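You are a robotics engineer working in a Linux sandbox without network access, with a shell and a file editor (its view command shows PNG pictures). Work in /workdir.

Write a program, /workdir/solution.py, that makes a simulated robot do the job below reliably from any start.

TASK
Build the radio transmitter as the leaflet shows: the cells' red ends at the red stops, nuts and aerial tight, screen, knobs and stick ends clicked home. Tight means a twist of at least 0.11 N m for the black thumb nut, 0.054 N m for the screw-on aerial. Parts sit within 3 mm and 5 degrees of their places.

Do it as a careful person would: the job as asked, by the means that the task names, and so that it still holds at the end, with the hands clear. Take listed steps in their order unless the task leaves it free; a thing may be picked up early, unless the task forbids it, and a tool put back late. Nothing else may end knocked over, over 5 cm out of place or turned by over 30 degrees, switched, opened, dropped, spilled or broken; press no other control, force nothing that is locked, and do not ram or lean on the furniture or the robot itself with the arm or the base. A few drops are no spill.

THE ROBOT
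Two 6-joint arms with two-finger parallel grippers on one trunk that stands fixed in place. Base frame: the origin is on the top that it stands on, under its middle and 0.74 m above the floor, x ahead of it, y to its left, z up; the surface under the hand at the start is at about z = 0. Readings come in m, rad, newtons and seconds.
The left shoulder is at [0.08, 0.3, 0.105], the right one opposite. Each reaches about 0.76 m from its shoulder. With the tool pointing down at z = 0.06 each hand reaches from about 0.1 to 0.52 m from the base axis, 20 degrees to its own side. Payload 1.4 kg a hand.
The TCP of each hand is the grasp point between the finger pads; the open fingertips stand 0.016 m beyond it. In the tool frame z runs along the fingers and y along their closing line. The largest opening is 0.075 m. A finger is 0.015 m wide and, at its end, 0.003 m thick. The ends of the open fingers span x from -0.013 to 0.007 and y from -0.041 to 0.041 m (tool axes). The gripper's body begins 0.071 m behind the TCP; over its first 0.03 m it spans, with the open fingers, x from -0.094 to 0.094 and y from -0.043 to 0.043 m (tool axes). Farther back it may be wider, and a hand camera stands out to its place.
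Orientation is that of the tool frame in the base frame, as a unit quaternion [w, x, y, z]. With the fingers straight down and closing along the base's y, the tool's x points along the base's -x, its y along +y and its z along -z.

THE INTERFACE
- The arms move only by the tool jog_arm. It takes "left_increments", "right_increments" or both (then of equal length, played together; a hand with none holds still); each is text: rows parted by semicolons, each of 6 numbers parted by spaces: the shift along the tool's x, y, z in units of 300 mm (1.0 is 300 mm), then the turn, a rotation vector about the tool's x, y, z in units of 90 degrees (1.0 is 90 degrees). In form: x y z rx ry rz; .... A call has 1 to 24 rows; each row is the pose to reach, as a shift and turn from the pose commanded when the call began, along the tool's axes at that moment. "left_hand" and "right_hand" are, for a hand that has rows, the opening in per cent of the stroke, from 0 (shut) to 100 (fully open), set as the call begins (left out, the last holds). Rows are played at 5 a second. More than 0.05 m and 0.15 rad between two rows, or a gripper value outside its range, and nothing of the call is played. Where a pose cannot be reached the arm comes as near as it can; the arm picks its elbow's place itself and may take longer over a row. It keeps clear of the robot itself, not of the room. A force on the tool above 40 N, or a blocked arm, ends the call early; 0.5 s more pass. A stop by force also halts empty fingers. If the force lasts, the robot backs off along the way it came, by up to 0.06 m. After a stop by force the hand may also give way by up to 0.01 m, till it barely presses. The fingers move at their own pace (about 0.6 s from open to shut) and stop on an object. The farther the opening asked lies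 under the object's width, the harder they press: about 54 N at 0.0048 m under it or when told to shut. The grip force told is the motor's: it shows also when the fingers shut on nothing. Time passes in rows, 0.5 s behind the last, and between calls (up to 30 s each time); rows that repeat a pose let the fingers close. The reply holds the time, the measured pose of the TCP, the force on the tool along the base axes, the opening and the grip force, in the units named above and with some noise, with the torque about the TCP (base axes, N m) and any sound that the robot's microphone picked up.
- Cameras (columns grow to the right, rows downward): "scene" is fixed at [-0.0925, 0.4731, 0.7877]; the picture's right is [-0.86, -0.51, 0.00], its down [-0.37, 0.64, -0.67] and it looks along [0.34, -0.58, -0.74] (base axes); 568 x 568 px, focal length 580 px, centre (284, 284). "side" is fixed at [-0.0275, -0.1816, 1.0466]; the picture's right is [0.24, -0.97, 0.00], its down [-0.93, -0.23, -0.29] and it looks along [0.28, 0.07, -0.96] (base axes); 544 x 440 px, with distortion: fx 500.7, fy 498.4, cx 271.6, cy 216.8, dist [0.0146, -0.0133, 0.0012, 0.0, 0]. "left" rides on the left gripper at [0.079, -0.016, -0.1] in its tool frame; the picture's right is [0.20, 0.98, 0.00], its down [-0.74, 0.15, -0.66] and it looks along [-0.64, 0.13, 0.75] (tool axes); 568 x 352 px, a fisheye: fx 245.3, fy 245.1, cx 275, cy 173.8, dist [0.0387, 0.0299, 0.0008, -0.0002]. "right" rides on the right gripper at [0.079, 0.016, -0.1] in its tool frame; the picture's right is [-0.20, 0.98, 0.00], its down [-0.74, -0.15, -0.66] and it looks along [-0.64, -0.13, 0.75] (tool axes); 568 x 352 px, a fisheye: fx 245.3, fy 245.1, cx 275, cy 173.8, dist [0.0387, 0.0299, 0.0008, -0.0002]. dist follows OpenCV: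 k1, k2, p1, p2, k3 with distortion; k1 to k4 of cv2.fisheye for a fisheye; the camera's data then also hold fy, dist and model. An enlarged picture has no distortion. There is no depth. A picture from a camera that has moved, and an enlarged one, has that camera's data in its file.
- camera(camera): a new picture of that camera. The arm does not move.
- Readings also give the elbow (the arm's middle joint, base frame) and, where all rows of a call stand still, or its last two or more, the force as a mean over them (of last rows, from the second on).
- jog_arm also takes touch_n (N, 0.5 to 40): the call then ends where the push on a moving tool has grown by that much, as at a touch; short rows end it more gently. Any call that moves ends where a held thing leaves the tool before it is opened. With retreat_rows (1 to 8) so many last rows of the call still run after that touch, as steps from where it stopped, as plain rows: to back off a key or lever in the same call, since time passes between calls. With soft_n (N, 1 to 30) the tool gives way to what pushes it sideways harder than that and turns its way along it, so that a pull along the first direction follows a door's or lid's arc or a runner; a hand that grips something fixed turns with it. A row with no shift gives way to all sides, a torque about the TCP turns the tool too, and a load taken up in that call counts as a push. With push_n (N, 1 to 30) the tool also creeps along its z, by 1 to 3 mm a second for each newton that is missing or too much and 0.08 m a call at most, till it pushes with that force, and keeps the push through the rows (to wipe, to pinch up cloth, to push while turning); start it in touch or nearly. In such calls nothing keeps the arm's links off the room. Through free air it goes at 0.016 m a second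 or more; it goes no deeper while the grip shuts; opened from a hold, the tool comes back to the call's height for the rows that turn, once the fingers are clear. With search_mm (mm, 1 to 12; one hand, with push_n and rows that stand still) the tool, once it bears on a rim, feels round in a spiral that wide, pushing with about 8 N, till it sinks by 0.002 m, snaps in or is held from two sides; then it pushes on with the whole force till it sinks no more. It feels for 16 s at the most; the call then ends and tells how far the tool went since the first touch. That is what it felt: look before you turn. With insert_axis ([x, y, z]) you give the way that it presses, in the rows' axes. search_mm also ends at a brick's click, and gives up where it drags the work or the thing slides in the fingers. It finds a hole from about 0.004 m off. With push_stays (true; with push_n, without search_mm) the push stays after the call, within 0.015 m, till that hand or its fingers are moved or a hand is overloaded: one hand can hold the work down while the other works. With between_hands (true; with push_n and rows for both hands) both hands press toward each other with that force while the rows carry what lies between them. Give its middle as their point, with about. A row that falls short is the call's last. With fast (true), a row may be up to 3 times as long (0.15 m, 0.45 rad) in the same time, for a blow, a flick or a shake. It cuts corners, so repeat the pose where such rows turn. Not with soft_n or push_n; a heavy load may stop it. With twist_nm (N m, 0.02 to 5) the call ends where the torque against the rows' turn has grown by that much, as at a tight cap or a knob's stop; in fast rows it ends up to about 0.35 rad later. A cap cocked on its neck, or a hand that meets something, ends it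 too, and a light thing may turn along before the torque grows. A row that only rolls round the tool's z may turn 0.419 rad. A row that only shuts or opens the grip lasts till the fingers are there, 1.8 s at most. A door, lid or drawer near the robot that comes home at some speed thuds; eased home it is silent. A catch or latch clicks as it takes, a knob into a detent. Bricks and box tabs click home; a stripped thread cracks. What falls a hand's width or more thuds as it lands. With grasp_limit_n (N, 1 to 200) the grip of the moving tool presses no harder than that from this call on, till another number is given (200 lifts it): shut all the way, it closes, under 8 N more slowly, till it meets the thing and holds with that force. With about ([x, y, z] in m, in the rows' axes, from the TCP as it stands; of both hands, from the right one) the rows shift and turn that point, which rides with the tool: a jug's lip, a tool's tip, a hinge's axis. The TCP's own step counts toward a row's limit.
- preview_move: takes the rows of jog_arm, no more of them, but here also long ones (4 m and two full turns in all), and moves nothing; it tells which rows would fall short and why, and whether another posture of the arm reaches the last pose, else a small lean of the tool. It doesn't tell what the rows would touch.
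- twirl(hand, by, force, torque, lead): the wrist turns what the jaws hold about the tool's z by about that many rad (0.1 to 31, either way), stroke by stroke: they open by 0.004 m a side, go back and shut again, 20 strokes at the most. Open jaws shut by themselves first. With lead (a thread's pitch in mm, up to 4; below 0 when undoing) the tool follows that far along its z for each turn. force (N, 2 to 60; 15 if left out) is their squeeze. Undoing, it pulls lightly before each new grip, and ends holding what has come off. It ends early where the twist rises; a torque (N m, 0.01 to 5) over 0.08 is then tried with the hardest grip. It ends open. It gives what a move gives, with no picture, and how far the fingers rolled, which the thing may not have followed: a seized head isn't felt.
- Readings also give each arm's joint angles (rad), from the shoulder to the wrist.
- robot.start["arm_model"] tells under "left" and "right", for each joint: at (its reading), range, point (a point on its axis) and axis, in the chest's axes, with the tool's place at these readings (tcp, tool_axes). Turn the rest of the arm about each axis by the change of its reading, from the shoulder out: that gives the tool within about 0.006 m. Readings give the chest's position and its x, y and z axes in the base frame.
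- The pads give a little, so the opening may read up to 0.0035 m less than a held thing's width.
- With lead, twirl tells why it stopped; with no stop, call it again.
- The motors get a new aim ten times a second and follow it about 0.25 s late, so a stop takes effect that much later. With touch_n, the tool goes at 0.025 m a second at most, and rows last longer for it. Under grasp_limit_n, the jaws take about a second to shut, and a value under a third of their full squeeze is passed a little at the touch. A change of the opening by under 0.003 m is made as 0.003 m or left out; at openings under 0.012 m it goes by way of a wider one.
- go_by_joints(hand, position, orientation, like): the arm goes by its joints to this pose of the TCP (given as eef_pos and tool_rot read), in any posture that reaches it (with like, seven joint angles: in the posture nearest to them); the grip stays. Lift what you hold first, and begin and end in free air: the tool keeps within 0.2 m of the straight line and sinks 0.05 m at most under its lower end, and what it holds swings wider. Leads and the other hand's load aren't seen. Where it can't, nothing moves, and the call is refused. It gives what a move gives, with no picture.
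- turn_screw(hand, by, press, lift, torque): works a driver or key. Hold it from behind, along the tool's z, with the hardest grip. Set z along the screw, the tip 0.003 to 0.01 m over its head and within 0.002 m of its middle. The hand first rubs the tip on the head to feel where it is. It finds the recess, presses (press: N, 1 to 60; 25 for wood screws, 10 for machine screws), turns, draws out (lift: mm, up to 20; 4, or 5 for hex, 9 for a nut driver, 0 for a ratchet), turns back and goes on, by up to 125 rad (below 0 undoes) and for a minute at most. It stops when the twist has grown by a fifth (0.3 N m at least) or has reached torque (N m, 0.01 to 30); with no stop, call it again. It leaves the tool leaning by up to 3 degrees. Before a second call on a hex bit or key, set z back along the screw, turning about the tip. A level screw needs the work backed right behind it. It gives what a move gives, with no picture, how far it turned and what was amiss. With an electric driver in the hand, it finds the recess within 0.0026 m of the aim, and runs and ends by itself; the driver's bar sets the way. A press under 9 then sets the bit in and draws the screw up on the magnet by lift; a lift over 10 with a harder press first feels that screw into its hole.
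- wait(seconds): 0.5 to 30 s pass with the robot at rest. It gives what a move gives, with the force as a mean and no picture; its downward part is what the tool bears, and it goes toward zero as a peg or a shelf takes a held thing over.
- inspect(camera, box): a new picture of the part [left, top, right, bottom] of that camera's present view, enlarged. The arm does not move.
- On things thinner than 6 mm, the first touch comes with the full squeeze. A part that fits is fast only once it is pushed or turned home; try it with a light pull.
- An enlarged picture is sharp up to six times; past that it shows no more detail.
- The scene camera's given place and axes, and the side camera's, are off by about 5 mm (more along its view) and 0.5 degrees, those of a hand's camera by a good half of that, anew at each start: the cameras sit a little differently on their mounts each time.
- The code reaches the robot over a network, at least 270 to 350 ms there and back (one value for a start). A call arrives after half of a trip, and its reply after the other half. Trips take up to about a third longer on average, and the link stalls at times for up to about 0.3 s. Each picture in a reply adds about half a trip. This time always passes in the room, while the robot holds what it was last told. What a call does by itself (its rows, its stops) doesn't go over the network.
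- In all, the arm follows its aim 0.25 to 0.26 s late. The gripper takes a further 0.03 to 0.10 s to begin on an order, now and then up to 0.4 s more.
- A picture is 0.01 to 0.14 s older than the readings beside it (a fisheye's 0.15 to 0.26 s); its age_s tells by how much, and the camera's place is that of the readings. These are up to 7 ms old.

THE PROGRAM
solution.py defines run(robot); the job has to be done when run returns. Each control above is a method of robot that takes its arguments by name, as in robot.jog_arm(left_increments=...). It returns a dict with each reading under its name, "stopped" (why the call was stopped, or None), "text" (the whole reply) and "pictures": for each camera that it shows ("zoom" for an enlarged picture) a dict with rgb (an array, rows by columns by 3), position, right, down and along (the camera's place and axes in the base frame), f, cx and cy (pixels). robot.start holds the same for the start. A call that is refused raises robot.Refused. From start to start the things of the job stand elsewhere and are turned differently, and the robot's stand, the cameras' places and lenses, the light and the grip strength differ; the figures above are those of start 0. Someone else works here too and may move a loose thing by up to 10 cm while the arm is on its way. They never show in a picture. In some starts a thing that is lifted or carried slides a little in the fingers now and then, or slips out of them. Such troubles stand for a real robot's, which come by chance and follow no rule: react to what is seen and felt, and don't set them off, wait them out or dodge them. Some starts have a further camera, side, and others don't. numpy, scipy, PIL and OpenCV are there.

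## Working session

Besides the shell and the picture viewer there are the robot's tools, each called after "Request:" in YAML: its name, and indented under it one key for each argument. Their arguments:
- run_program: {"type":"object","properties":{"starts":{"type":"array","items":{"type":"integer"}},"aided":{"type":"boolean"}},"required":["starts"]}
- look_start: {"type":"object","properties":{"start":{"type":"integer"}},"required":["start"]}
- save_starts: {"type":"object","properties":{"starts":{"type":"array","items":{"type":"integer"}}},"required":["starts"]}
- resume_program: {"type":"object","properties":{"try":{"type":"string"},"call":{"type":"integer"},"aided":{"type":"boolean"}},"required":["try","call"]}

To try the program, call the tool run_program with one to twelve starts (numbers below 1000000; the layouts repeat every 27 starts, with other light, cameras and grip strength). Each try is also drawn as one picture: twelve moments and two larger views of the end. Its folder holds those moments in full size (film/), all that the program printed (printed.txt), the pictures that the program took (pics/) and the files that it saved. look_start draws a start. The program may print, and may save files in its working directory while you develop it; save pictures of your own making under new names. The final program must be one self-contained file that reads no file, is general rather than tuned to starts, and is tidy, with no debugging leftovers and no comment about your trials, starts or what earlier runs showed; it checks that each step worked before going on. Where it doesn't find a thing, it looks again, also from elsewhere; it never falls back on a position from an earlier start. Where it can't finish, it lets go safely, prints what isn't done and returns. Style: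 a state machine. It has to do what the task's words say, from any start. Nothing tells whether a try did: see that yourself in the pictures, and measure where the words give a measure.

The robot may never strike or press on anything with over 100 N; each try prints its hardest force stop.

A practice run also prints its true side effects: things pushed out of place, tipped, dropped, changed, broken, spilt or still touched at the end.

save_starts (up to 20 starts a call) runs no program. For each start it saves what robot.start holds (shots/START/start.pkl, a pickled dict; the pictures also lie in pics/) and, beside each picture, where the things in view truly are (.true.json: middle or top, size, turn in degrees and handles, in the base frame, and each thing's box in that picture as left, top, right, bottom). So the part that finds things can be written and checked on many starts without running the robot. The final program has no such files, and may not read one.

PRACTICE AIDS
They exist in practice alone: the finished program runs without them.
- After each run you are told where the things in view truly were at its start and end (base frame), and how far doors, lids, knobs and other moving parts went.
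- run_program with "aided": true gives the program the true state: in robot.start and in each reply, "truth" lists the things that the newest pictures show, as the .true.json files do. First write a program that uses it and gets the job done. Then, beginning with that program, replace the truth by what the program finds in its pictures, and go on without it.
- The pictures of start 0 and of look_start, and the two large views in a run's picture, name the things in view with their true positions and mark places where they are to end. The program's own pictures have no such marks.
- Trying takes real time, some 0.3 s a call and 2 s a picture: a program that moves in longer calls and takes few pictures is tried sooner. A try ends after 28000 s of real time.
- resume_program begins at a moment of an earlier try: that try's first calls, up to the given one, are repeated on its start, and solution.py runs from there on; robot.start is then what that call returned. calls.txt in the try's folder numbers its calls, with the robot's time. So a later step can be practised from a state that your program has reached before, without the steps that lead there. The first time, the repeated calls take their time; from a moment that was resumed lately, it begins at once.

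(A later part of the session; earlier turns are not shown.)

```bash
cd /workdir; cat src/h_plan.py src/f_world.py src/z_dev.py
```

```text
# ---------------------------------------------------------------- choosing grips, places and ways

class Stance:
    """A hand at a part: the grip, the part's pose as it is held, the opening round it, and how awkward it all is."""

    def __init__(self, hand, grip, part, opening, cost):
        self.hand, self.grip, self.part, self.opening, self.cost = hand, grip, part, opening, cost
        self.tool = part @ grip.pose


class Planner:
    """Answers questions of reach and room for one state of the table."""

    def __init__(self, hands, relief):
        self.hands, self.relief = hands, relief

    @staticmethod
    def bones(frames):
        """Points along the arm from the middle of the upper arm to the wrist."""
        shoulder, elbow, wrist, neck = (frames[link, :, :3, 3] for link in (1, 2, 3, 4))
        bend = elbow + frames[2, :, :3, 0] * FOREARM[0] + frames[2, :, :3, 2] * 0.06
        return np.stack([(shoulder + elbow) / 2, elbow, bend, (2 * bend + wrist) / 3, (bend + 2 * wrist) / 3, wrist, neck], 1)

    def arm_room(self, frames, body):
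        """How clear the links are of the room, and the points of the hand's body of the arm's own upper arm."""
        shoulder, upper = frames[1, :, None, :3, 3], frames[1, :, None, :3, 2]
        along = np.clip(((body - shoulder) * upper).sum(2, keepdims=True), 0, UPPER_ARM)
        own = norm(body - shoulder - along * upper).min(1) - 0.05
        return np.minimum(self.relief.over(self.relief.wide, self.bones(frames)) - 0.045, own)

    def opening_at(self, hand, tool, width):
        """The opening that leaves the hand most room at that pose, and a cost for how little that is."""
        relief, best = self.relief, (None, np.inf)
        frames = hand.arm.links(hand.arm.joints(tool))
        for spare in (14 * MM, 8 * MM, 4 * MM):
            opening = min(width + spare, STROKE)
            body = carry(tool, HAND_BODY.at(opening))
            ends = carry(tool, np.vstack([FINGER_ENDS.at(between) for between in (width, (width + opening) / 2, opening + MM)]))
            if (relief.over(relief.exact, ends) > 0.2 * MM and relief.over(relief.fine, body) > 2 * MM
                    and self.arm_room(frames, body[None, ::3])[0] > 0):
                cost = (25 * (14 * MM - spare) + 0.4 * (relief.over(relief.fine, ends) < 0.2 * MM)
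                        + 0.6 * (relief.over(relief.coarse, body) < 5 * MM))
                best = min(best, (opening, cost), key=lambda pair: pair[1])
            if best[1] < 0.2:
                break
        return best

    def stances(self, kind, pose, lift, most_lean=52 * DEG):
        """For each hand and grip, the best stance at a part from which it can be lifted that far."""
        found, parts = {}, kind.spins(pose)
        tools = parts[None] @ np.array([grip.pose for grip in kind.grips])[:, None]
        leans = np.arccos(np.clip(-tools[..., 2, 2], -1, 1))
        raised = tools.copy()
        raised[..., 2, 3] += lift
        for hand in self.hands:
            joints = hand.arm.joints(np.stack([tools, raised]).reshape(-1, 4, 4)).reshape((2,) + leans.shape + (6,))
            room = joint_room(joints).min(0)
            costs = 0.3 * leans + 0.06 * np.abs(joints[0, ..., 5]) + 4 * np.maximum(0.3 - room, 0)
            costs[(room < 0.06) | (leans > most_lean) | (np.abs(tools[..., 2, 1]) > 0.3)] = np.inf
            for number, grip in enumerate(kind.grips):
                best = None
                for spin in np.argsort(costs[number]):
                    cost = costs[number, spin] + grip.cost
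                    if cost >= (best.cost if best else np.inf):
                        break
                    opening, tightness = self.opening_at(hand, tools[number, spin], grip.width)
                    if cost + tightness < (best.cost if best else np.inf):
                        best = Stance(hand, grip, parts[spin], opening, cost + tightness)
                if best:
                    found[hand, grip] = best
        return found

    def free_spots(self, radius, count):
        """Well-spread points within easy reach that have that much bare table round them."""
        bare = cv2.distanceTransform((self.relief.coarse[::2, ::2] < 2 * MM).astype(np.uint8), cv2.DIST_L2, 5) * 4 * MM
        points = np.stack(np.indices(bare.shape), 2) * 4 * MM + Relief.CORNER
        reach = np.array([norm(points - hand.foot[:2]) for hand in self.hands])
        merit = (np.minimum(bare, radius + 0.05) - 0.3 * np.maximum(np.abs(reach - 0.29).min(0) - 0.05, 0)
                 - 0.2 * np.maximum(reach.max(0) - 0.38, 0))
        merit[(bare < radius) | (points[..., 0] < 0.1) | (reach.min(0) > 0.46)] = -np.inf
        spots = []
        while len(spots) < count and merit.max() > -np.inf:
            spots.append(points[np.unravel_index(merit.argmax(), merit.shape)])
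            merit[norm(points - spots[-1]) < 0.06] = -np.inf
        return spots

    def transfer(self, thing, goals, lift):
        """The stances to take and to leave a part with, on the easiest way to one of the goal stances."""
        kind = thing.kind
        here = self.stances(kind, thing.pose, lift)
        ways = {key: (stance.cost, stance) for key, stance in goals.items()}
        stops = None
        for _ in range(4):
            open_ways = [(here[key].cost + ways[key][0], number, key) for number, key in enumerate(here) if key in ways]
            if open_ways and (min(open_ways)[0] < 2 or stops is not None):
                key = min(open_ways)[2]
                return here[key], ways[key][1]
            if stops is None:
                stops = self.stops(thing, lift)
            for stop in stops:
                onward = [stance.cost + ways[key][0] for key, stance in stop.items() if key in ways]
                for key, stance in stop.items() if onward else ():
                    cost = min(onward) + stance.cost + 1
                    if cost < ways.get(key, (np.inf,))[0]:
                        ways[key] = cost, stance
        return None

    def stops(self, thing, lift):
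        """The stances at places on the table where the part could be set down on its way."""
        kind = thing.kind
        rests = [rest for rest in kind.stances if rest is kind.stances[0] or thing.pose[2, 2] < 0.7 and abs(rest[2, 2]) < 0.7]
        stops = []
        for spot in self.free_spots(norm((kind.shape.high - kind.shape.low)) / 2 + 8 * MM, 7):
            for rest in rests:
                period = 1 if abs(rest[2, 2]) < 0.7 else kind.turns or 8
                for yaw in np.arange(0, 360 / period, 45) * DEG:
                    stops.append(self.stances(kind, frame(rot_z(yaw), [*spot, 0]) @ rest, lift))
        return stops

    def leeway(self, hand, path, opening, margin):
        """How much room the arm and its load have to spare at rows of joint angles; below zero it isn't enough."""
        frames = hand.arm.links(path)
        points = [HAND_BODY.at(opening)[::2], HAND_ROUGH.at(opening)]
        if hand.load:
            points.append(carry(hand.in_hand, hand.load.shape.points[::12]))
        points = np.vstack(points) @ frames[6, :, :3, :3].transpose(0, 2, 1) + frames[6, :, None, :3, 3]
        other = hand.body.other(hand)
        theirs = np.vstack([self.bones(other.arm.links(other.joints))[0], carry(other.pose, HAND_BODY.at(other.opening)[::16]),
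                            carry(other.pose, HAND_ROUGH.at(other.opening)[::16])])
        apart = cKDTree(theirs).query(np.concatenate([points[:, ::8], self.bones(frames)], 1), distance_upper_bound=0.1)[0].min(1)
        return np.min([self.relief.over(self.relief.coarse, points) - margin, self.arm_room(frames, points[:, ::3]),
                       apart - 0.06, 0.2 * (joint_room(path) - 0.02)], 0)

    def raised(self, hand, pose, opening, margin):
        """The joint angles on the way straight up from a pose till the hand is clear, or as clear as it gets."""
        path = hand.arm.joints(np.array([shifted(pose, height * UP) for height in np.arange(0, 0.13, 0.01)]))
        path = path[:max(np.logical_and.accumulate(joint_room(path) > 0.03).sum(), 1)]
        return list(path[:np.minimum(self.leeway(hand, path, opening, margin), 0).argmax() + 1])

    def passable(self, hand, path, opening, margin):
        """Whether a path is clear, once it has left a tight place in which it may begin."""
        leeway = np.minimum(self.leeway(hand, path, opening, margin), 0)
        return leeway[-1] == 0 and (leeway >= np.maximum.accumulate(leeway) - 2 * MM).all()

    def route(self, hand, pose, opening):
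        """Waypoints from where the hand is to a pose: up, across by the joints, and down."""
        for margin in (0.02, 0.01, 4 * MM):
            up, down = self.raised(hand, hand.pose, opening, margin), self.raised(hand, pose, opening, margin)[::-1]
            start, end = up[-1], down[0]
            for via in self.detours(start, end) if self.passable(hand, end[None], opening, margin) else ():
                corners = [start] + via + [end]
                path = np.vstack([np.linspace(a, b, int(np.abs(b - a).sum() / 0.06) + 2) for a, b in zip(corners, corners[1:])])
                if all(self.passable(hand, part, opening, margin) for part in (np.vstack([path[::5], end]), path)):
                    return up[2:-1:2] + up[1:][-1:] + via + down[:-1:2] + down[-1:]
        return None

    @staticmethod
    def detours(start, end):
        yield []
        for lift in (0.15, 0.3, 0.5):
            yield [(start + end) / 2 - [0, lift, 0, 0, 0, 0]]
            yield [joints - [0, lift, 0, 0, 0, 0] for joints in (start, end)]
        for folded in ([0.1, 1.5, 1.2, 0], [-0.1, 1.7, 1.3, 0], [0.3, 1.1, 1.3, 0], [-0.4, 2.0, 1.0, 0]):
            for roll in ((start[5], end[5]), (start[5], start[5]), (end[5], end[5]), (0, 0)):
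                yield [np.r_[joints[0], folded, turn] for joints, turn in zip((start, end), roll)]
        chance = np.random.default_rng(0)
        for _ in range(40):
            yield [(start + end) / 2 + chance.normal(0, [0.3, 0.3, 0.3, 0.3, 0.4, 0.7]) - [0, 0.25, 0, 0, 0, 0]]


# ---------------------------------------------------------------- what stands on the table

class Thing:
    """A loose thing. doubt is how far, in m, it may be from its pose; spot numbers it for the calibration."""

    def __init__(self, kind, pose, doubt):
        self.kind, self.shape, self.pose, self.doubt, self.spot = kind, kind.shape, pose, doubt, None

    @property
    def middle(self):
        return carry(self.pose, self.shape.middle)

    def put(self, pose, doubt):
        self.pose, self.doubt, self.spot = pose, doubt, None


def disc(radius):
    steps = np.arange(-int(radius), int(radius) + 1)
    return (np.hypot(*np.meshgrid(steps, steps)) <= radius).astype(np.uint8)


class Relief:
    """The heights over the table in cells of 1 mm, and widened copies of them for bulkier parts of the arms."""

    CORNER, CELLS, TALL = np.array([-0.4, -1.0]), (1240, 1900), 1.0

    def __init__(self, room, feet, things):
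        heights = np.zeros(self.CELLS, np.float32)
        hulls = [carry(thing.pose, solid.corners) for thing in things for solid in thing.shape.solids]
        for corners in sorted(hulls, key=lambda hull: hull[:, 2].max()):
            self.draw(heights, corners)
        heights = np.maximum(heights, room)
        self.wide = cv2.dilate(cv2.dilate(heights, np.ones((9, 9)))[::8, ::8], disc(5))
        self.exact = heights = np.maximum(heights, feet)
        self.fine = cv2.dilate(heights, disc(1.5))
        self.coarse = cv2.dilate(cv2.dilate(heights, np.ones((3, 3)))[::2, ::2], disc(3))

    @classmethod
    def draw(cls, heights, corners):
        cells = np.rint((corners[:, 1::-1] - cls.CORNER[::-1]) / MM * 16).astype(np.int32)
        cv2.fillConvexPoly(heights, cv2.convexHull(cells), float(corners[:, 2].max()), shift=4)

    def over(self, heights, points):
        """How high the lowest of the points is over one of the maps."""
        cells = np.rint((points[..., :2] - self.CORNER) / (MM * round(self.CELLS[0] / len(heights)))).astype(int)
        cells = np.clip(cells, 0, np.array(heights.shape) - 1)
        return (points[..., 2] - heights[cells[..., 0], cells[..., 1]]).min(-1)


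def opened(mask, radius):
    return cv2.morphologyEx(mask.astype(np.uint8), cv2.MORPH_OPEN, disc(max(radius, 1))) > 0


def widened(mask, radius):
    return cv2.dilate(mask.astype(np.uint8), disc(radius)) > 0


class Chart:
    """What is known of the table and the room round it, in cells of 4 mm."""

    PITCH, UNSEEN, FRONT = 4 * MM, 70 * MM, 0.47

    def __init__(self, feet, wall):
        self.post, self.plates = np.zeros((2,) + Relief.CELLS, np.float32)
        Relief.draw(self.post, circle(0, 0, 65, 108))
        Relief.draw(self.post, oblong(-150, 0, 1000, 350, 60))
        for x, y, _ in np.array(feet) / MM:
            Relief.draw(self.plates, oblong(x, y, 22, 74, 202))
            Relief.draw(self.plates, circle(x, y, 150, 84))
        self.fixed = (self.post + self.plates)[::4, ::4] > 0
        self.x, self.y = np.indices(self.fixed.shape) * self.PITCH + Relief.CORNER[:, None, None]
        self.points = np.stack([self.x, self.y, 0 * self.x], 2)
        reach = np.min([norm(self.points[..., :2] - foot[:2]) for foot in feet], 0)
        self.bench = (self.x > 0) & (self.y < 0.63) & (reach < 0.58) & ~self.fixed
        self.bare, self.explained, self.wall = np.zeros_like(self.fixed), np.zeros_like(self.fixed), wall
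        self.update([])

    def cell(self, point):
        return tuple(np.clip(np.rint((point[:2] - Relief.CORNER) / self.PITCH), 0, np.array(self.x.shape) - 1).astype(int))

    def add(self, picture, table, shown):
        """Notes where a picture shows the table, and gives the cells of which it shows the whole surroundings."""
        pixels = picture.project(self.points)
        inside = picture.holds(pixels) & (unit(picture.pose[:3, 3] - self.points)[..., 2] > 0.4)
        u, v = np.moveaxis(np.clip(np.rint(pixels), 0, picture.size - 1).astype(int), 2, 0)
        self.bare |= opened(inside & table[v, u], 2)
        return ~widened(~(inside & shown[v, u] | self.fixed), 6)

    def around(self, point, radius):
        return self.bench & (norm(self.points[..., :2] - point[:2]) < radius)

    def update(self, things):
        """Takes what is neither bare nor explained for a foreign thing, for a wall, or for the leaflet that leans away."""
        covered = np.zeros(Relief.CELLS, np.float32)
        for thing in things:
            Relief.draw(covered, carry(thing.pose, thing.shape.corners))
        self.explained |= covered[::4, ::4] > 0
        unknown = ~(self.bare | self.fixed | self.explained)
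        wide = widened(opened(unknown, 11), 3) & unknown
        self.wall = min([self.wall, *self.y[0, self.bare.sum(0) > 25] + 0.01])
        self.walled = wide & ((self.x > self.FRONT) | (self.y < self.wall))
        self.puzzling = opened(unknown & self.bench & ~self.walled & ~widened(self.explained, 2), 1)
        foot = np.maximum.accumulate(np.where(self.walled, 0, self.x), 0)
        foreign = wide | opened(unknown, 2) & ~widened(self.explained, 10)
        heights = np.where(self.walled, np.minimum(0.02 + 4 * (self.x - foot), 0.3), foreign * self.UNSEEN)
        heights[(self.y < self.wall) | wide & (self.x > 0.68)] = Relief.TALL
        self.room = np.maximum(np.kron(heights.astype(np.float32), np.ones((4, 4), np.float32)), self.post)

    def relief(self, things, blanket=0.0):
        return Relief(np.maximum(self.room, np.float32(blanket)), self.plates, things)


# ================================================================ development only
import os, pickle, time, traceback
SC = np.array([1e3, 1e3, 1e3, 57.3, 57.3, 57.3])
np.set_printoptions(precision=2, suppress=True, linewidth=200)
DEV = dict(n=0, t0=time.time(), log=open('log.txt', 'w'), job=None, calls=0, pics=[])
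def note(*a):
    j = DEV['job']
    print('%4d %6.1f' % (DEV['calls'], j.body.reply['time_s'] if j else 0), *[round(x, 3) if isinstance(x, float) else x for x in a], file=DEV['log'], flush=True)
def _wrap(owner, name):
    def deco(f):
        old = owner[name] if isinstance(owner, dict) else getattr(owner, name)
        new = lambda *a, **k: f(old, *a, **k)
        new.__name__ = name
        owner.__setitem__(name, new) if isinstance(owner, dict) else setattr(owner, name, new)
    return deco
@_wrap(Body, 'call')
def _(old, self, control, **k):
    DEV['calls'] += 1
    try: r = old(self, control, **k)
    except Exception as e:
        note('REFUSED', control, str(e)[:200]); raise
    h = k.get('hand') or ('left' if 'left_increments' in k else 'right')
    extra = {a: b for a, b in k.items() if 'increments' not in a}
    if r['stopped'] or len(extra) > (1 if h + '_hand' in extra else 0) or 'sound' in r['text'].lower() or h + '_hand' in extra:
        txt = ' | '.join(l for l in r['text'].split('\n') if not l.startswith(('left_', 'right_', 'chest', 'time_s', 'truth')))
        note('  ', control, h, extra, 'F', r[h + '_force'], 'op', r[h + '_opening'], r[h + '_grip_force'], 'STOP' if r['stopped'] else '', txt[:420])
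    return r
@_wrap(Hand, 'glide')
def _(old, self, pose, *a, **k):
    d = gap(pose, self.pose); r = old(self, pose, *a, **k); note('   glide', (d * SC)[:3], 'left', gap(pose, self.pose) * SC); return r
@_wrap(Hand, 'travel')
def _(old, self, way, *a, **k):
    r = old(self, way, *a, **k); note('   travel', self.name, len(way), 'q', self.joints, 'left', gap(self.arm.links(way[-1], self.play)[6, 0], self.pose) * SC); return r
def _flush():
    p = DEV.get('pic')
    if p is not None:
        os.makedirs('fits', exist_ok=True)
        im = (255 * (p.rgb / 255.) ** .75).astype(np.uint8); rec = []
        for (shape, fit), col in zip(p.drawn.values(), ((0, 255, 0), (255, 0, 255), (255, 255, 0), (0, 255, 255)) * 20):
            rec.append((getattr(shape, 'name', '?'), fit.pose, fit.score, fit.picture_pose))
            if hasattr(fit, 'outline'):
                keep = p.pose; p.pose = fit.picture_pose
                for u, v in np.clip(np.rint(fit.outline.drawn(fit.pose)[0]), 0, p.size - 1).astype(int): im[v, u] = col
                p.pose = keep
        cv2.imwrite('fits/%03d.jpg' % p.number, im[..., ::-1], [1, 92])
        pickle.dump(dict(data=p.data, hand=p.hand.name, joints=p.joints, play=p.play, pose=p.pose, tool=p.tool, opening=p.opening, fits=rec, state=p.state, truth=p.truth, mount=p.hand.arm.mount, errors=p.hand.arm.errors), open('fits/%03d.pkl' % p.number, 'wb'))
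    DEV['pic'] = None
@_wrap(Picture, '__init__')
def _(old, self, data):
    old(self, data); self.data = data; self.drawn = {}
@_wrap(Hand, 'picture')
def _(old, self, *a, **k):
    _flush(); DEV['calls'] += 1; DEV['n'] += 1
    p = DEV['pic'] = old(self, *a, **k); p.number = DEV['n']; p.opening = self.opening; p.state = DEV.get('state'); p.truth = DEV.get('truth'); return p
@_wrap(Body, 'overview')
def _(old, self, *a):
    DEV['calls'] += 1; return old(self, *a)
@_wrap(Fit, '__init__')
def _(old, self, picture, shape, *a, **k):
    old(self, picture, shape, *a, **k); self.picture_pose = picture.pose
    if id(shape) not in picture.drawn or picture.drawn[id(shape)][1].score < self.score: picture.drawn[id(shape)] = shape, self
for _k in list(globals().values()):
    if isinstance(_k, Kind): _k.shape.name = _k.name
@_wrap(globals(), 'trim_camera')
def _(old, hand):
    m = hand.arm.mount; r = old(hand); note('trim', hand.name, DEV['pic'].drawn[id(FINGER_RIMS)][1].score, gap(hand.arm.mount, m) * SC); return r
@_wrap(Sight, 'locate')
def _(old, self, picture, thing, *a, **k):
    b = thing.pose; r = old(self, picture, thing, *a, **k); f = picture.drawn[id(thing.shape)][1]; r_ = r; r = bool(r)
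    note(' pic', picture.number, 'locate', thing.kind.name, r, f.score, 'moved', gap(thing.pose, b) * SC, 'z %.1f tilt %.2f' % (thing.pose[2, 3] * 1e3, np.degrees(np.arccos(min(thing.pose[2, 2], 1))))); return r_
@_wrap(Sight, 'weigh_load')
def _(old, self, picture, *a, **k):
    h = picture.hand; b = h.anchor; r = old(self, picture, *a, **k)
    note(' pic', picture.number, 'load', h.load.kind.name, r, picture.drawn[id(h.load.shape)][1].score, 'off', gap(h.in_hand, b) * SC, 'SLID' if h.anchor is not b else ''); return r
@_wrap(Planner, 'transfer')
def _(old, self, thing, goals, *a, **k):
    t = time.process_time(); r = old(self, thing, goals, *a, **k)
    note('plan', thing.kind.name, thing.middle, len(goals), '%.1fs' % (time.process_time() - t), r and [(s.hand.name, s.grip.lean, round(s.grip.width * 1e3), round(s.opening * 1e3), round(float(s.cost), 2), s.part[:3, 3]) for s in r]); return r
@_wrap(globals(), 'find')
def _(old, pictures, kind, known, chart, sway, least, *a):
    t = time.process_time(); r = old(pictures, kind, known, chart, sway, .5, *a)
    note('find', kind.name, len(pictures), '%.1fs' % (time.process_time() - t), *['%.2f %s z%.1f' % (w, x.middle[:2].round(3).tolist(), x.pose[2, 2]) for w, x in r[:4]]); return [x for x in r if x[0] > least]
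@_wrap(globals(), 'merit')
def _(old, *a):
    r = old(*a)
    if DEV['state'][0] == 'approach': note('merit', r)
    return r
@_wrap(Job, 'sweep')
def _(old, self, *a):
    r = old(self, *a); c = self.chart; note('sweep', [p.number for p in r], 'wall', float(c.wall))
    cv2.imwrite('chart%03d.png' % DEV['n'], np.dstack([c.puzzling * 255, c.bare * 90, np.clip(c.room[::4, ::4] * 900, 0, 255)]).astype(np.uint8)[::-1, ::-1]); return r
class _Robot:
    def __init__(s, r): s.r = r
    def __getattr__(s, n):
        f = getattr(s.r, n)
        if n not in ('camera', 'inspect'): return f
        def g(**k):
            r = f(**k); DEV['truth'] = r.get('truth'); return r
        return g
def _run(self):
    DEV['job'] = self; state = DEV.get('first', lambda j: j.wake)(self)
    while state:
        DEV['state'] = state.__name__, self.steps[0].kind.name if self.steps else ''
        note('==', *DEV['state'], 'real %.0f cpu %.0f' % (time.time() - DEV['t0'], time.process_time()))
        if state.__name__ == 'choose': _checkpoint(self)
        if DEV.get('stop', lambda j, s: 0)(self, state.__name__): break
        try: state = state()
        except Slip: note('SLIP'); state = self.recover
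Job.run = _run
def _checkpoint(j):
    os.makedirs('ck', exist_ok=True); cal = j.sight.calibration
    pickle.dump(dict(reading=[h.reading for h in j.body.hands], arms=[(h.arm.mount, h.arm.errors, h.play, h.lens.data) for h in j.body.hands], sightings=[cal.sightings[a] for a in cal.arms], spots=cal.spots, doubt=cal.doubt,
        things=[(t.kind.name, t.pose, t.doubt, t.spot) for t in j.things], steps=[STEPS.index(s) for s in j.steps], seated={STEPS.index(s): j.things.index(t) for s, t in j.seated.items()},
        casts=[h.cast for h in j.body.hands], chart=(np.packbits(j.chart.bare), np.packbits(j.chart.explained), j.chart.wall)), open('ck/%04d.pkl' % DEV['calls'], 'wb'))
_final = run
def run(robot):
    try: _final(_Robot(robot))
    except Exception:
        note(traceback.format_exc()); print(traceback.format_exc()[-600:])
    _flush(); note('end real %.0f cpu %.0f' % (time.time() - DEV['t0'], time.process_time()))
```

```bash
cd /workdir; cat tools/build.sh; bash tools/build.sh src/z_dev.py; wc solution.py; cat src/i_look.py
```

```text
#!/bin/bash
# build.sh [extra files]: final = src/[a-y]_*.py only
cd /workdir; cat src/[a-y]_*.py "$@" > solution.py; python -m py_compile solution.py && wc -l solution.py
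2146 solution.py
  2146  13421 111510 solution.py


# ---------------------------------------------------------------- measuring things with the hands' cameras

FINGER_RIMS = Shape([finger_outline(-1), finger_outline(1), block(-44, 0, -82, -68, 76, 90, "dark", lines=False)], 0.4)
FIRM = 0.42


def looking_postures():
    """Joint angles, spread by chance, that hold the tool over the table and pointing more or less down."""
    joints = np.random.default_rng(0).uniform([-1.9, -0.55, 0.6, -0.3, -0.9, -1.95], [1.9, 1.1, 2.6, 1.43, 0.9, 1.95], (120000, 6))
    tools = np.vstack([chain(rows)[6] for rows in np.split(joints, 12)])
    return joints[(tools[:, 2, 2] < -0.35) & (np.abs(tools[:, 2, 3] - 0.09) < 0.12)]


POSTURES = looking_postures()
POSTURE_TOOLS, POSTURE_ARMS = chain(POSTURES)[6], chain(POSTURES)[1, :, :3] @ [0, 0, 0.08, 1]


def spread_of(shifts, turns, axes=None):
    """The covariance of a pose from spreads in mm and degrees along the axes of a pose."""
    turn = np.eye(6) if axes is None else both_axes(axes)
    return turn @ np.diag(np.r_[np.array(shifts) * MM, np.array(turns) * DEG] ** 2) @ turn.T


def about(covariance, lever):
    """The covariance of a pose, taken at a point that lies a lever from its origin."""
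    move = np.eye(6)
    move[:3, 3:] = np.cross(lever, np.eye(3))
    return move @ covariance @ move.T


def resting_spread(kind, pose, shift, swing):
    """The covariance of a thing that rests on the table, or on the tray if it is a cell."""
    height, tilt = (3, 8) if kind is CELL else (0.3, 0.15) if abs(pose[2, 2]) > 0.9 else (0.7, 2.5)
    return spread_of([shift / MM, shift / MM, height], [tilt, tilt, swing / DEG])


def trim_camera(hand):
    """Finds where the camera sits on the hand from the open fingers, and tells whether they showed well."""
    picture = hand.picture(carry(hand.pose, FINGER_RIMS.points[FINGER_RIMS.points[:, 2] > -0.012] * [1, 1.3, 1]))
    tones_of(picture)
    picture.pose = hand.arm.mount
    start, _ = slide(picture, FINGER_RIMS, np.eye(4), 40)
    fit = Fit(picture, FINGER_RIMS, start, spread_of([3, 3, 3], [0.3, 0.3, 0.4]), reaches=(8, 6, 4, 2, 2))
    if fit.score > 0.7:
        hand.arm.mount = inverse(fit.pose) @ hand.arm.mount
    return fit.score > 0.7


def swung(pose, point, angle):
    """The pose turned about the upright through a point of its own."""
    pivot = carry(pose, point)
    return frame(rot_z(angle), pivot) @ shifted(pose, -pivot)


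def matches(picture, shape, poses, covariance, screens, keep=2):
    """The fits of a shape from the most promising of the poses, where it is expected to be about at the first."""
    eye = picture.pose[:3, 3]
    reach = 3 * picture.focal[0] / norm(carry(poses[0], shape.middle) - eye) * np.linalg.eigvalsh(covariance[:3, :3])[-1] ** 0.5
    starts = []
    for pose in poses:
        start, worth = slide(picture, shape, pose, int(np.clip(reach, 6, 110)), screens)
        middle, moved = carry(pose, shape.middle), carry(start, shape.middle)
        if covariance[2, 2] < 0.3 * covariance[0, 0] and moved[2] < eye[2] - 0.3 * norm(moved - eye):
            start = shifted(start, (moved - eye) * (middle[2] - moved[2]) / (moved[2] - eye[2]))
        starts.append((worth, start))
    starts = [start for _, start in sorted(starts, key=lambda pair: -pair[0])[:keep]]
    fits = [Fit(picture, shape, start, covariance, screens, (12, 8, 5, 3, 2) if reach > 30 else (6, 4, 2)) for start in starts]
    return fits + [Fit(picture, shape, poses[0], covariance, screens, (8, 5, 3, 2))] if reach < 30 else fits


def match(*arguments):
    return max(matches(*arguments), key=lambda fit: fit.score)


class Sight:
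    """Measures the things on the table and in the hands, and keeps the arms calibrated by what it sees."""

    def __init__(self, body, things):
        self.body, self.things = body, things
        self.calibration = Calibration([hand.arm for hand in body.hands])

    def screens(self, picture, thing):
        """What may hide a part of the thing."""
        others = [other for other in self.things if other is not thing and norm(other.middle - thing.middle) < 0.2]
        hand = picture.hand
        held = [(hand.load.shape.solids, picture.tool @ hand.in_hand)] if hand.load else []
        return picture.fingers + held + [(other.shape.solids, other.pose) for other in others]

    def sway(self, hand, joints, point):
        """The covariance that the doubt about the place of a hand's camera, or of a fixed one, adds to a pose at that point."""
        return 4 * self.calibration.doubt_at(hand.arm, joints, point) if hand else spread_of([8] * 3, [0.5] * 3)

    def locate(self, picture, thing):
        """Moves the thing to where the picture shows it, and gives the fit; None if it doesn't show."""
        kind, upright = thing.kind, abs(thing.pose[2, 2]) > 0.7
        swing = min(thing.doubt / (0.6 * kind.size), 0.35)
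        covariance = resting_spread(kind, thing.pose, thing.doubt, swing) + self.sway(picture.hand, picture.joints, thing.pose[:3, 3])
        step = 5 * MM / kind.size
        yaws = sorted(np.arange(-int(2 * swing / step), int(2 * swing / step) + 1) * step, key=abs)
        if upright and not kind.turns:
            yaws = [0]
        elif kind is STICK_END:
            yaws += [yaw + np.pi for yaw in yaws]
        fit = match(picture, thing.shape, [swung(thing.pose, thing.shape.middle, yaw) for yaw in yaws], covariance,
                    self.screens(picture, thing), 4 if kind is STICK_END else 2)
        if fit.score < FIRM:
            return None
        thing.pose, thing.doubt = fit.pose, 1.5 * MM
        if thing.kind in (BACK, FACE) and abs(thing.pose[2, 3]) < 8 * MM + 3 * covariance[2, 2] ** 0.5 and fit.score > 0.6:
            self.learn(picture, thing, fit)
        return fit

    def refine(self, picture, thing, shifts, turns):
        """The fit of a part that sits in the work with little play, given in mm and degrees."""
        return Fit(picture, thing.shape, thing.pose, spread_of(shifts, turns), self.screens(picture, thing), (8, 5, 3, 2))

    def learn(self, picture, thing, fit):
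        if thing.spot is None:
            thing.spot = self.calibration.new_spot(fit.pose)
        ray = unit(fit.pose[:3, 3] - picture.pose[:3, 3])
        covariance = np.linalg.inv(fit.weight + 1e-3 * np.eye(6)) / 2 + spread_of([0.2] * 3, [0.06] * 3)
        covariance[:3, :3] += np.outer(ray, ray) * (0.2 * MM) ** 2
        axes, seen = both_axes(picture.pose), inverse(picture.pose) @ fit.pose
        self.calibration.add(picture.hand.arm, picture.joints, picture.play, thing.spot, seen, axes.T @ covariance @ axes)
        self.calibration.solve(4)
        self.renew(picture)
        thing.pose = picture.pose @ seen

    @staticmethod
    def renew(picture):
        """Gives a picture the pose that the present calibration tells."""
        arm = picture.hand.arm
        tool = arm.links(picture.joints, picture.play)[6, 0]
        picture.fingers = [(solids, tool @ inverse(picture.tool) @ place) for solids, place in picture.fingers]
        picture.tool, picture.pose = tool, tool @ arm.camera()

    def weigh_load(self, picture, slack=1.0):
        """Measures how the load sits between the fingers, and tells whether it is still there."""
        hand, tool = picture.hand, picture.tool
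        expected, shape = tool @ hand.anchor, hand.load.shape
        lever = expected[:3, 3] - carry(tool, [0, 0, 12 * MM])
        snug = about(spread_of([0.8 * slack, 0.3, 0.5 * slack], [0.7, 1.5 * slack, 0.7], tool), lever)
        loose = about(spread_of([2.5, 0.3, 4], [1, 12, 1], tool), lever)
        fit = Fit(picture, shape, expected, snug, picture.fingers, (6, 4, 2, 2))
        miss = gap(fit.pose, expected)
        if fit.score < 0.6 or miss @ np.linalg.solve(snug, miss) > 16:
            pivot = tool @ frame(None, [0, 0, 12 * MM])
            poses = [pivot @ frame(rot_y(swing * DEG)) @ inverse(pivot) @ expected for swing in (0, -6, 6, -13, 13, -22, 22)]
            best = match(picture, shape, poses, loose, picture.fingers, 4)
            if best.score > max(fit.score + 0.05, FIRM):
                fit, hand.anchor = best, inverse(tool) @ best.pose
        if fit.score < 0.8 * FIRM:
            return False
        hand.in_hand = inverse(tool) @ fit.pose
        return True

    def views(self, hand, planner, point, span, distance, margin=0.02):
        """Clear postures in which the hand's camera shows the span round a point from about that distance, and their costs."""
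        cameras = POSTURE_TOOLS @ hand.arm.camera()
        eyes = cameras[:, :3, 3] + hand.foot
        costs = 4 * np.abs(np.log(norm(eyes - point) / distance)) + 3 * np.abs(unit(eyes - point)[:, 2] - 0.93)
        near = np.flatnonzero(costs < 2)
        targets = point + np.vstack([circle(0, 0, 0, 2 * span / MM, 10), circle(0, 0, 0, span / MM, 6), np.zeros((3, 3))])
        rays = targets - eyes[near, None]
        hand.lens.pose = hand.eye
        free = np.ones(hand.lens.size[::-1], np.uint8)
        for solids, place in hand.fingers():
            blot(hand.lens, free, solids, place, 3, 0)
        free[int(0.8 * len(free)):] = 0
        hand.lens.pose = np.eye(4)
        pixels = hand.lens.project(rays @ cameras[near, :3, :3])
        u, v = np.moveaxis(np.clip(pixels, 0, hand.lens.size - 1).astype(int), 2, 0)
        shown = hand.lens.holds(pixels, 8) & (free[v, u] > 0)
        for bone in (hand.foot * [1, 1, 0.4], hand.foot, POSTURE_ARMS[near] + hand.foot):
            shown &= norm(np.cross(unit(rays), (bone - eyes[near])[:, None])) > 0.055
        costs = costs[near] + 5 * (1 - shown.mean(1)) + 0.1 * np.abs(POSTURES[near] - hand.joints).sum(1)
        best = np.argsort(costs)[:120]
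        best = best[planner.leeway(hand, POSTURES[near[best]], hand.opening, margin) >= 0] if len(best) else best
        return POSTURES[near[best]], costs[best]

    def gain(self, hand, joints, point):
        """How much a sighting of the point from there would tell about the arm."""
        doubt = self.calibration.doubt_at(hand.arm, joints, point)
        return np.linalg.slogdet(np.eye(6) + np.linalg.solve(spread_of([0.4] * 3, [0.12] * 3), doubt))[1]
```

Request:
run_program:
  starts: [0,8,13,14]
  aided: true

```text
start 0: the program ran to its end; ended at 434 s after 243 calls; force stops 1, the hardest at 40 N; side effects: none; picture: runs/008_start0/film.png
truly, at the start (base frame, m): transmitter back shell middle [0.172, 0.077, 0.026], turned -153.0 degrees; transmitter face shell middle [0.392, 0.077, 0.019], turned 92.0 degrees; main board middle [0.469, 0.205, 0.019], turned 176.0 degrees; radio module middle [0.347, -0.427, 0.023], turned 154.0 degrees; red stick gimbal middle [0.364, -0.088, 0.025], turned 10.0 degrees; toggle unit middle [0.17, -0.354, 0.026], turned 164.0 degrees; green round cell middle [0.152, -0.281, 0.009], turned 106.0 degrees; blue stick gimbal middle [0.249, 0.284, 0.025], turned -97.0 degrees; toggle unit middle [0.464, -0.289, 0.026], turned -157.0 degrees; green round cell middle [0.298, -0.179, 0.013], turned -95.0 degrees; display screen middle [0.35, -0.168, 0.01], turned -84.0 degrees; black thumb nut middle [0.323, -0.307, 0.009], turned -97.0 degrees; silver stick end middle [0.238, -0.37, 0.007], turned 10.0 degrees; yellow knob middle [0.468, -0.126, 0.008], turned 91.0 degrees; black thumb nut middle [0.26, -0.414, 0.009], turned -72.0 degrees; silver stick end middle [0.172, -0.527, 0.007],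 turned -44.0 degrees
truly, at the end (base frame, m): transmitter back shell middle [0.17, 0.078, 0.026], turned -155.0 degrees; transmitter face shell middle [0.392, 0.077, 0.019], turned 92.0 degrees; main board middle [0.158, 0.103, 0.033], turned -156.0 degrees; radio module middle [0.347, -0.427, 0.023], turned 154.0 degrees; red stick gimbal middle [0.364, -0.088, 0.025], turned 10.0 degrees; toggle unit middle [0.17, -0.354, 0.026], turned 164.0 degrees; green round cell middle [0.152, -0.281, 0.009], turned 106.0 degrees; blue stick gimbal middle [0.249, 0.284, 0.025], turned -97.0 degrees; toggle unit middle [0.464, -0.289, 0.026], turned -157.0 degrees; green round cell middle [0.178, 0.143, 0.02], turned -155.0 degrees; display screen middle [0.158, 0.103, 0.026], turned -156.0 degrees; black thumb nut middle [0.323, -0.307, 0.009], turned -97.0 degrees; silver stick end middle [0.238, -0.37, 0.007], turned 10.0 degrees; yellow knob middle [0.468, -0.126, 0.008], turned 91.0 degrees; black thumb nut middle [0.26, -0.414, 0.009], turned -72.0 degrees; silver stick end middle [0.172, -0.527, 0.007], turned -44.0 degrees
Not done: no way to bring the cell to its place

start 8: the program ran to its end; ended at 106 s after 49 calls; force stops 0; side effects: none; picture: runs/008_start8/film.png
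truly, at the start (base frame, m): transmitter back shell middle [0.233, 0.154, 0.026], turned 44.0 degrees; transmitter face shell middle [0.407, 0.366, 0.019], turned -1.0 degrees; main board middle [0.395, 0.508, 0.019], turned -170.0 degrees; radio module middle [0.16, -0.06, 0.023], turned 128.0 degrees; red stick gimbal middle [0.429, 0.197, 0.025], turned -15.0 degrees; toggle unit middle [0.228, -0.115, 0.026], turned -23.0 degrees; green round cell middle [0.233, -0.006, 0.013], turned -95.0 degrees; blue stick gimbal middle [0.28, 0.496, 0.025], turned -117.0 degrees; toggle unit middle [0.251, -0.308, 0.026], turned 5.0 degrees; green round cell middle [0.281, -0.009, 0.013], turned -95.0 degrees; display screen middle [0.446, 0.129, 0.01], turned -7.0 degrees; black thumb nut middle [0.273, -0.127, 0.009], turned 6.0 degrees; silver stick end middle [0.28, -0.177, 0.007], turned 48.0 degrees; yellow knob middle [0.415, -0.009, 0.008], turned 37.0 degrees; black thumb nut middle [0.355, -0.155, 0.009], turned -119.0 degrees; silver stick end middle [0.217, -0.262, 0.007], turned -130.0 degrees
truly, at the end (base frame, m): transmitter back shell middle [0.233, 0.154, 0.026], turned 44.0 degrees; transmitter face shell middle [0.407, 0.366, 0.019], turned -1.0 degrees; main board middle [0.395, 0.508, 0.019], turned -170.0 degrees; radio module middle [0.16, -0.06, 0.023], turned 128.0 degrees; red stick gimbal middle [0.429, 0.197, 0.025], turned -15.0 degrees; toggle unit middle [0.228, -0.115, 0.026], turned -23.0 degrees; green round cell middle [0.233, -0.006, 0.013], turned -95.0 degrees; blue stick gimbal middle [0.28, 0.496, 0.025], turned -117.0 degrees; toggle unit middle [0.251, -0.308, 0.026], turned 5.0 degrees; green round cell middle [0.281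, -0.009, 0.013], turned -95.0 degrees; display screen middle [0.446, 0.129, 0.01], turned -7.0 degrees; black thumb nut middle [0.273, -0.127, 0.009], turned 6.0 degrees; silver stick end middle [0.28, -0.177, 0.007], turned 48.0 degrees; yellow knob middle [0.415, -0.009, 0.008], turned 37.0 degrees; black thumb nut middle [0.355, -0.155, 0.009], turned -119.0 degrees; silver stick end middle [0.217, -0.262, 0.007], turned -130.0 degrees
 = lambda *a, **k: f(old, *a, **k)
                          ~^^^^^^^^^^^^^^
  File "solution.py", line 2045, in _
    try: r = old(self, control, **k)
             ~~~^^^^^^^^^^^^^^^^^^^^
  File "solution.py", line 1071, in call
    self.reply = getattr(self.robot, control)(**arguments)
                 ~~~~~~~~~~~~~~~~~~~~~~~~~~~~^^^^^^^^^^^^^
           ~~~~~~~~~~~~^^
Refused: row 1 steps farther than a row can; nothing moved

start 13: the program ran to its end; ended at 83 s after 40 calls; force stops 0; side effects: none; picture: runs/008_start13/film.png
truly, at the start (base frame, m): transmitter back shell middle [0.202, -0.159, 0.026], turned -160.0 degrees; transmitter face shell middle [0.42, -0.079, 0.019], turned -71.0 degrees; main board middle [0.271, 0.115, 0.019], turned -49.0 degrees; radio module middle [0.381, -0.218, 0.023], turned -161.0 degrees; red stick gimbal middle [0.483, 0.1, 0.025], turned 76.0 degrees; toggle unit middle [0.498, -0.432, 0.026], turned -161.0 degrees; green round cell middle [0.239, -0.315, 0.013], turned 100.0 degrees; blue stick gimbal middle [0.12, -0.009, 0.025], turned -179.0 degrees; toggle unit middle [0.247, -0.579, 0.026], turned -106.0 degrees; green round cell middle [0.332, -0.467, 0.009], turned -143.0 degrees; display screen middle [0.461, -0.232, 0.01], turned 28.0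 degrees; black thumb nut middle [0.421, -0.539, 0.009], turned 165.0 degrees; silver stick end middle [0.161, -0.519, 0.007], turned 128.0 degrees; yellow knob middle [0.335, -0.318, 0.008], turned -137.0 degrees; black thumb nut middle [0.262, -0.637, 0.009], turned 175.0 degrees; silver stick end middle [0.077, -0.539, 0.007], turned 157.0 degrees
truly, at the end (base frame, m): transmitter back shell middle [0.202, -0.159, 0.026], turned -160.0 degrees; transmitter face shell middle [0.42, -0.079, 0.019], turned -71.0 degrees; main board middle [0.271, 0.115, 0.019], turned -49.0 degrees; radio module middle [0.381, -0.218, 0.023], turned -161.0 degrees; red stick gimbal middle [0.483, 0.1, 0.025], turned 76.0 degrees; toggle unit middle [0.498, -0.432, 0.026], turned -161.0 degrees; green round cell middle [0.239, -0.315, 0.013], turned 100.0 degrees; blue stick gimbal middle [0.12, -0.009, 0.025], turned -179.0 degrees; toggle unit middle [0.247, -0.579, 0.026], turned -106.0 degrees; green round cell middle [0.332, -0.467, 0.009], turned -143.0 degrees; display screen middle [0.461, -0.232, 0.01], turned 28.0 degrees; black thumb nut middle [0.421, -0.539, 0.009], turned 165.0 degrees; silver stick end middle [0.161, -0.519, 0.007], turned 128.0 degrees; yellow knob middle [0.335, -0.318, 0.008], turned -137.0 degrees; black thumb nut middle [0.262, -0.637, 0.009], turned 175.0 degrees; silver stick end middle [0.077, -0.539, 0.007], turned 157.0 degrees
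 = lambda *a, **k: f(old, *a, **k)
                          ~^^^^^^^^^^^^^^
  File "solution.py", line 2045, in _
    try: r = old(self, control, **k)
             ~~~^^^^^^^^^^^^^^^^^^^^
  File "solution.py", line 1071, in call
    self.reply = getattr(self.robot, control)(**arguments)
                 ~~~~~~~~~~~~~~~~~~~~~~~~~~~~^^^^^^^^^^^^^
           ~~~~~~~~~~~~^^
Refused: row 1 steps farther than a row can; nothing moved

start 14: the program ran to its end; ended at 28 s after 15 calls; force stops 0; side effects: none; picture: runs/008_start14/film.png
truly, at the start (base frame, m): transmitter back shell middle [0.171, 0.134, 0.026], turned -14.0 degrees; transmitter face shell middle [0.274, 0.333, 0.019], turned 81.0 degrees; main board middle [0.288, 0.585, 0.019], turned 131.0 degrees; radio module middle [0.446, 0.086, 0.023], turned -27.0 degrees; red stick gimbal middle [0.435, 0.524, 0.025], turned -123.0 degrees; toggle unit middle [0.372, 0.104, 0.026], turned 176.0 degrees; green round cell middle [0.236, -0.125, 0.009], turned 168.0 degrees; blue stick gimbal middle [0.412, 0.44, 0.025], turned -144.0 degrees; toggle unit middle [0.217, -0.181, 0.026], turned 110.0 degrees; green round cell middle [0.266, -0.012, 0.013], turned -96.0 degrees; display screen middle [0.345, -0.006, 0.01], turned -86.0 degrees; black thumb nut middle [0.48, -0.056, 0.009], turned -61.0 degrees; silver stick end middle [0.193, -0.243, 0.007], turned 160.0 degrees; yellow knob middle [0.393, 0.141, 0.008], turned -142.0 degrees; black thumb nut middle [0.468, -0.103, 0.009], turned 91.0 degrees; silver stick end middle [0.32, -0.331, 0.007], turned -29.0 degrees
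truly, at the end (base frame, m): transmitter back shell middle [0.171, 0.134, 0.026], turned -14.0 degrees; transmitter face shell middle [0.274, 0.333, 0.019], turned 81.0 degrees; main board middle [0.288, 0.585, 0.019], turned 131.0 degrees; radio module middle [0.446, 0.086, 0.023], turned -27.0 degrees; red stick gimbal middle [0.435, 0.524, 0.025], turned -123.0 degrees; toggle unit middle [0.372, 0.104, 0.026], turned 176.0 degrees; green round cell middle [0.236, -0.125, 0.009], turned 168.0 degrees; blue stick gimbal middle [0.412, 0.44, 0.025], turned -144.0 degrees; toggle unit middle [0.217, -0.181, 0.026], turned 110.0 degrees; green round cell middle [0.266, -0.012, 0.013], turned -96.0 degrees; display screen middle [0.345, -0.006, 0.01], turned -86.0 degrees; black thumb nut middle [0.48, -0.056, 0.009], turned -61.0 degrees; silver stick end middle [0.193, -0.243, 0.007], turned 160.0 degrees; yellow knob middle [0.393, 0.141, 0.008], turned -142.0 degrees; black thumb nut middle [0.468, -0.103, 0.009], turned 91.0 degrees; silver stick end middle [0.32, -0.331, 0.007], turned -29.0 degrees
 = lambda *a, **k: f(old, *a, **k)
                          ~^^^^^^^^^^^^^^
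  File "solution.py", line 2045, in _
    try: r = old(self, control, **k)
             ~~~^^^^^^^^^^^^^^^^^^^^
  File "solution.py", line 1071, in call
    self.reply = getattr(self.robot, control)(**arguments)
                 ~~~~~~~~~~~~~~~~~~~~~~~~~~~~^^^^^^^^^^^^^
           ~~~~~~~~~~~~^^
Refused: row 1 steps farther than a row can; nothing moved
```

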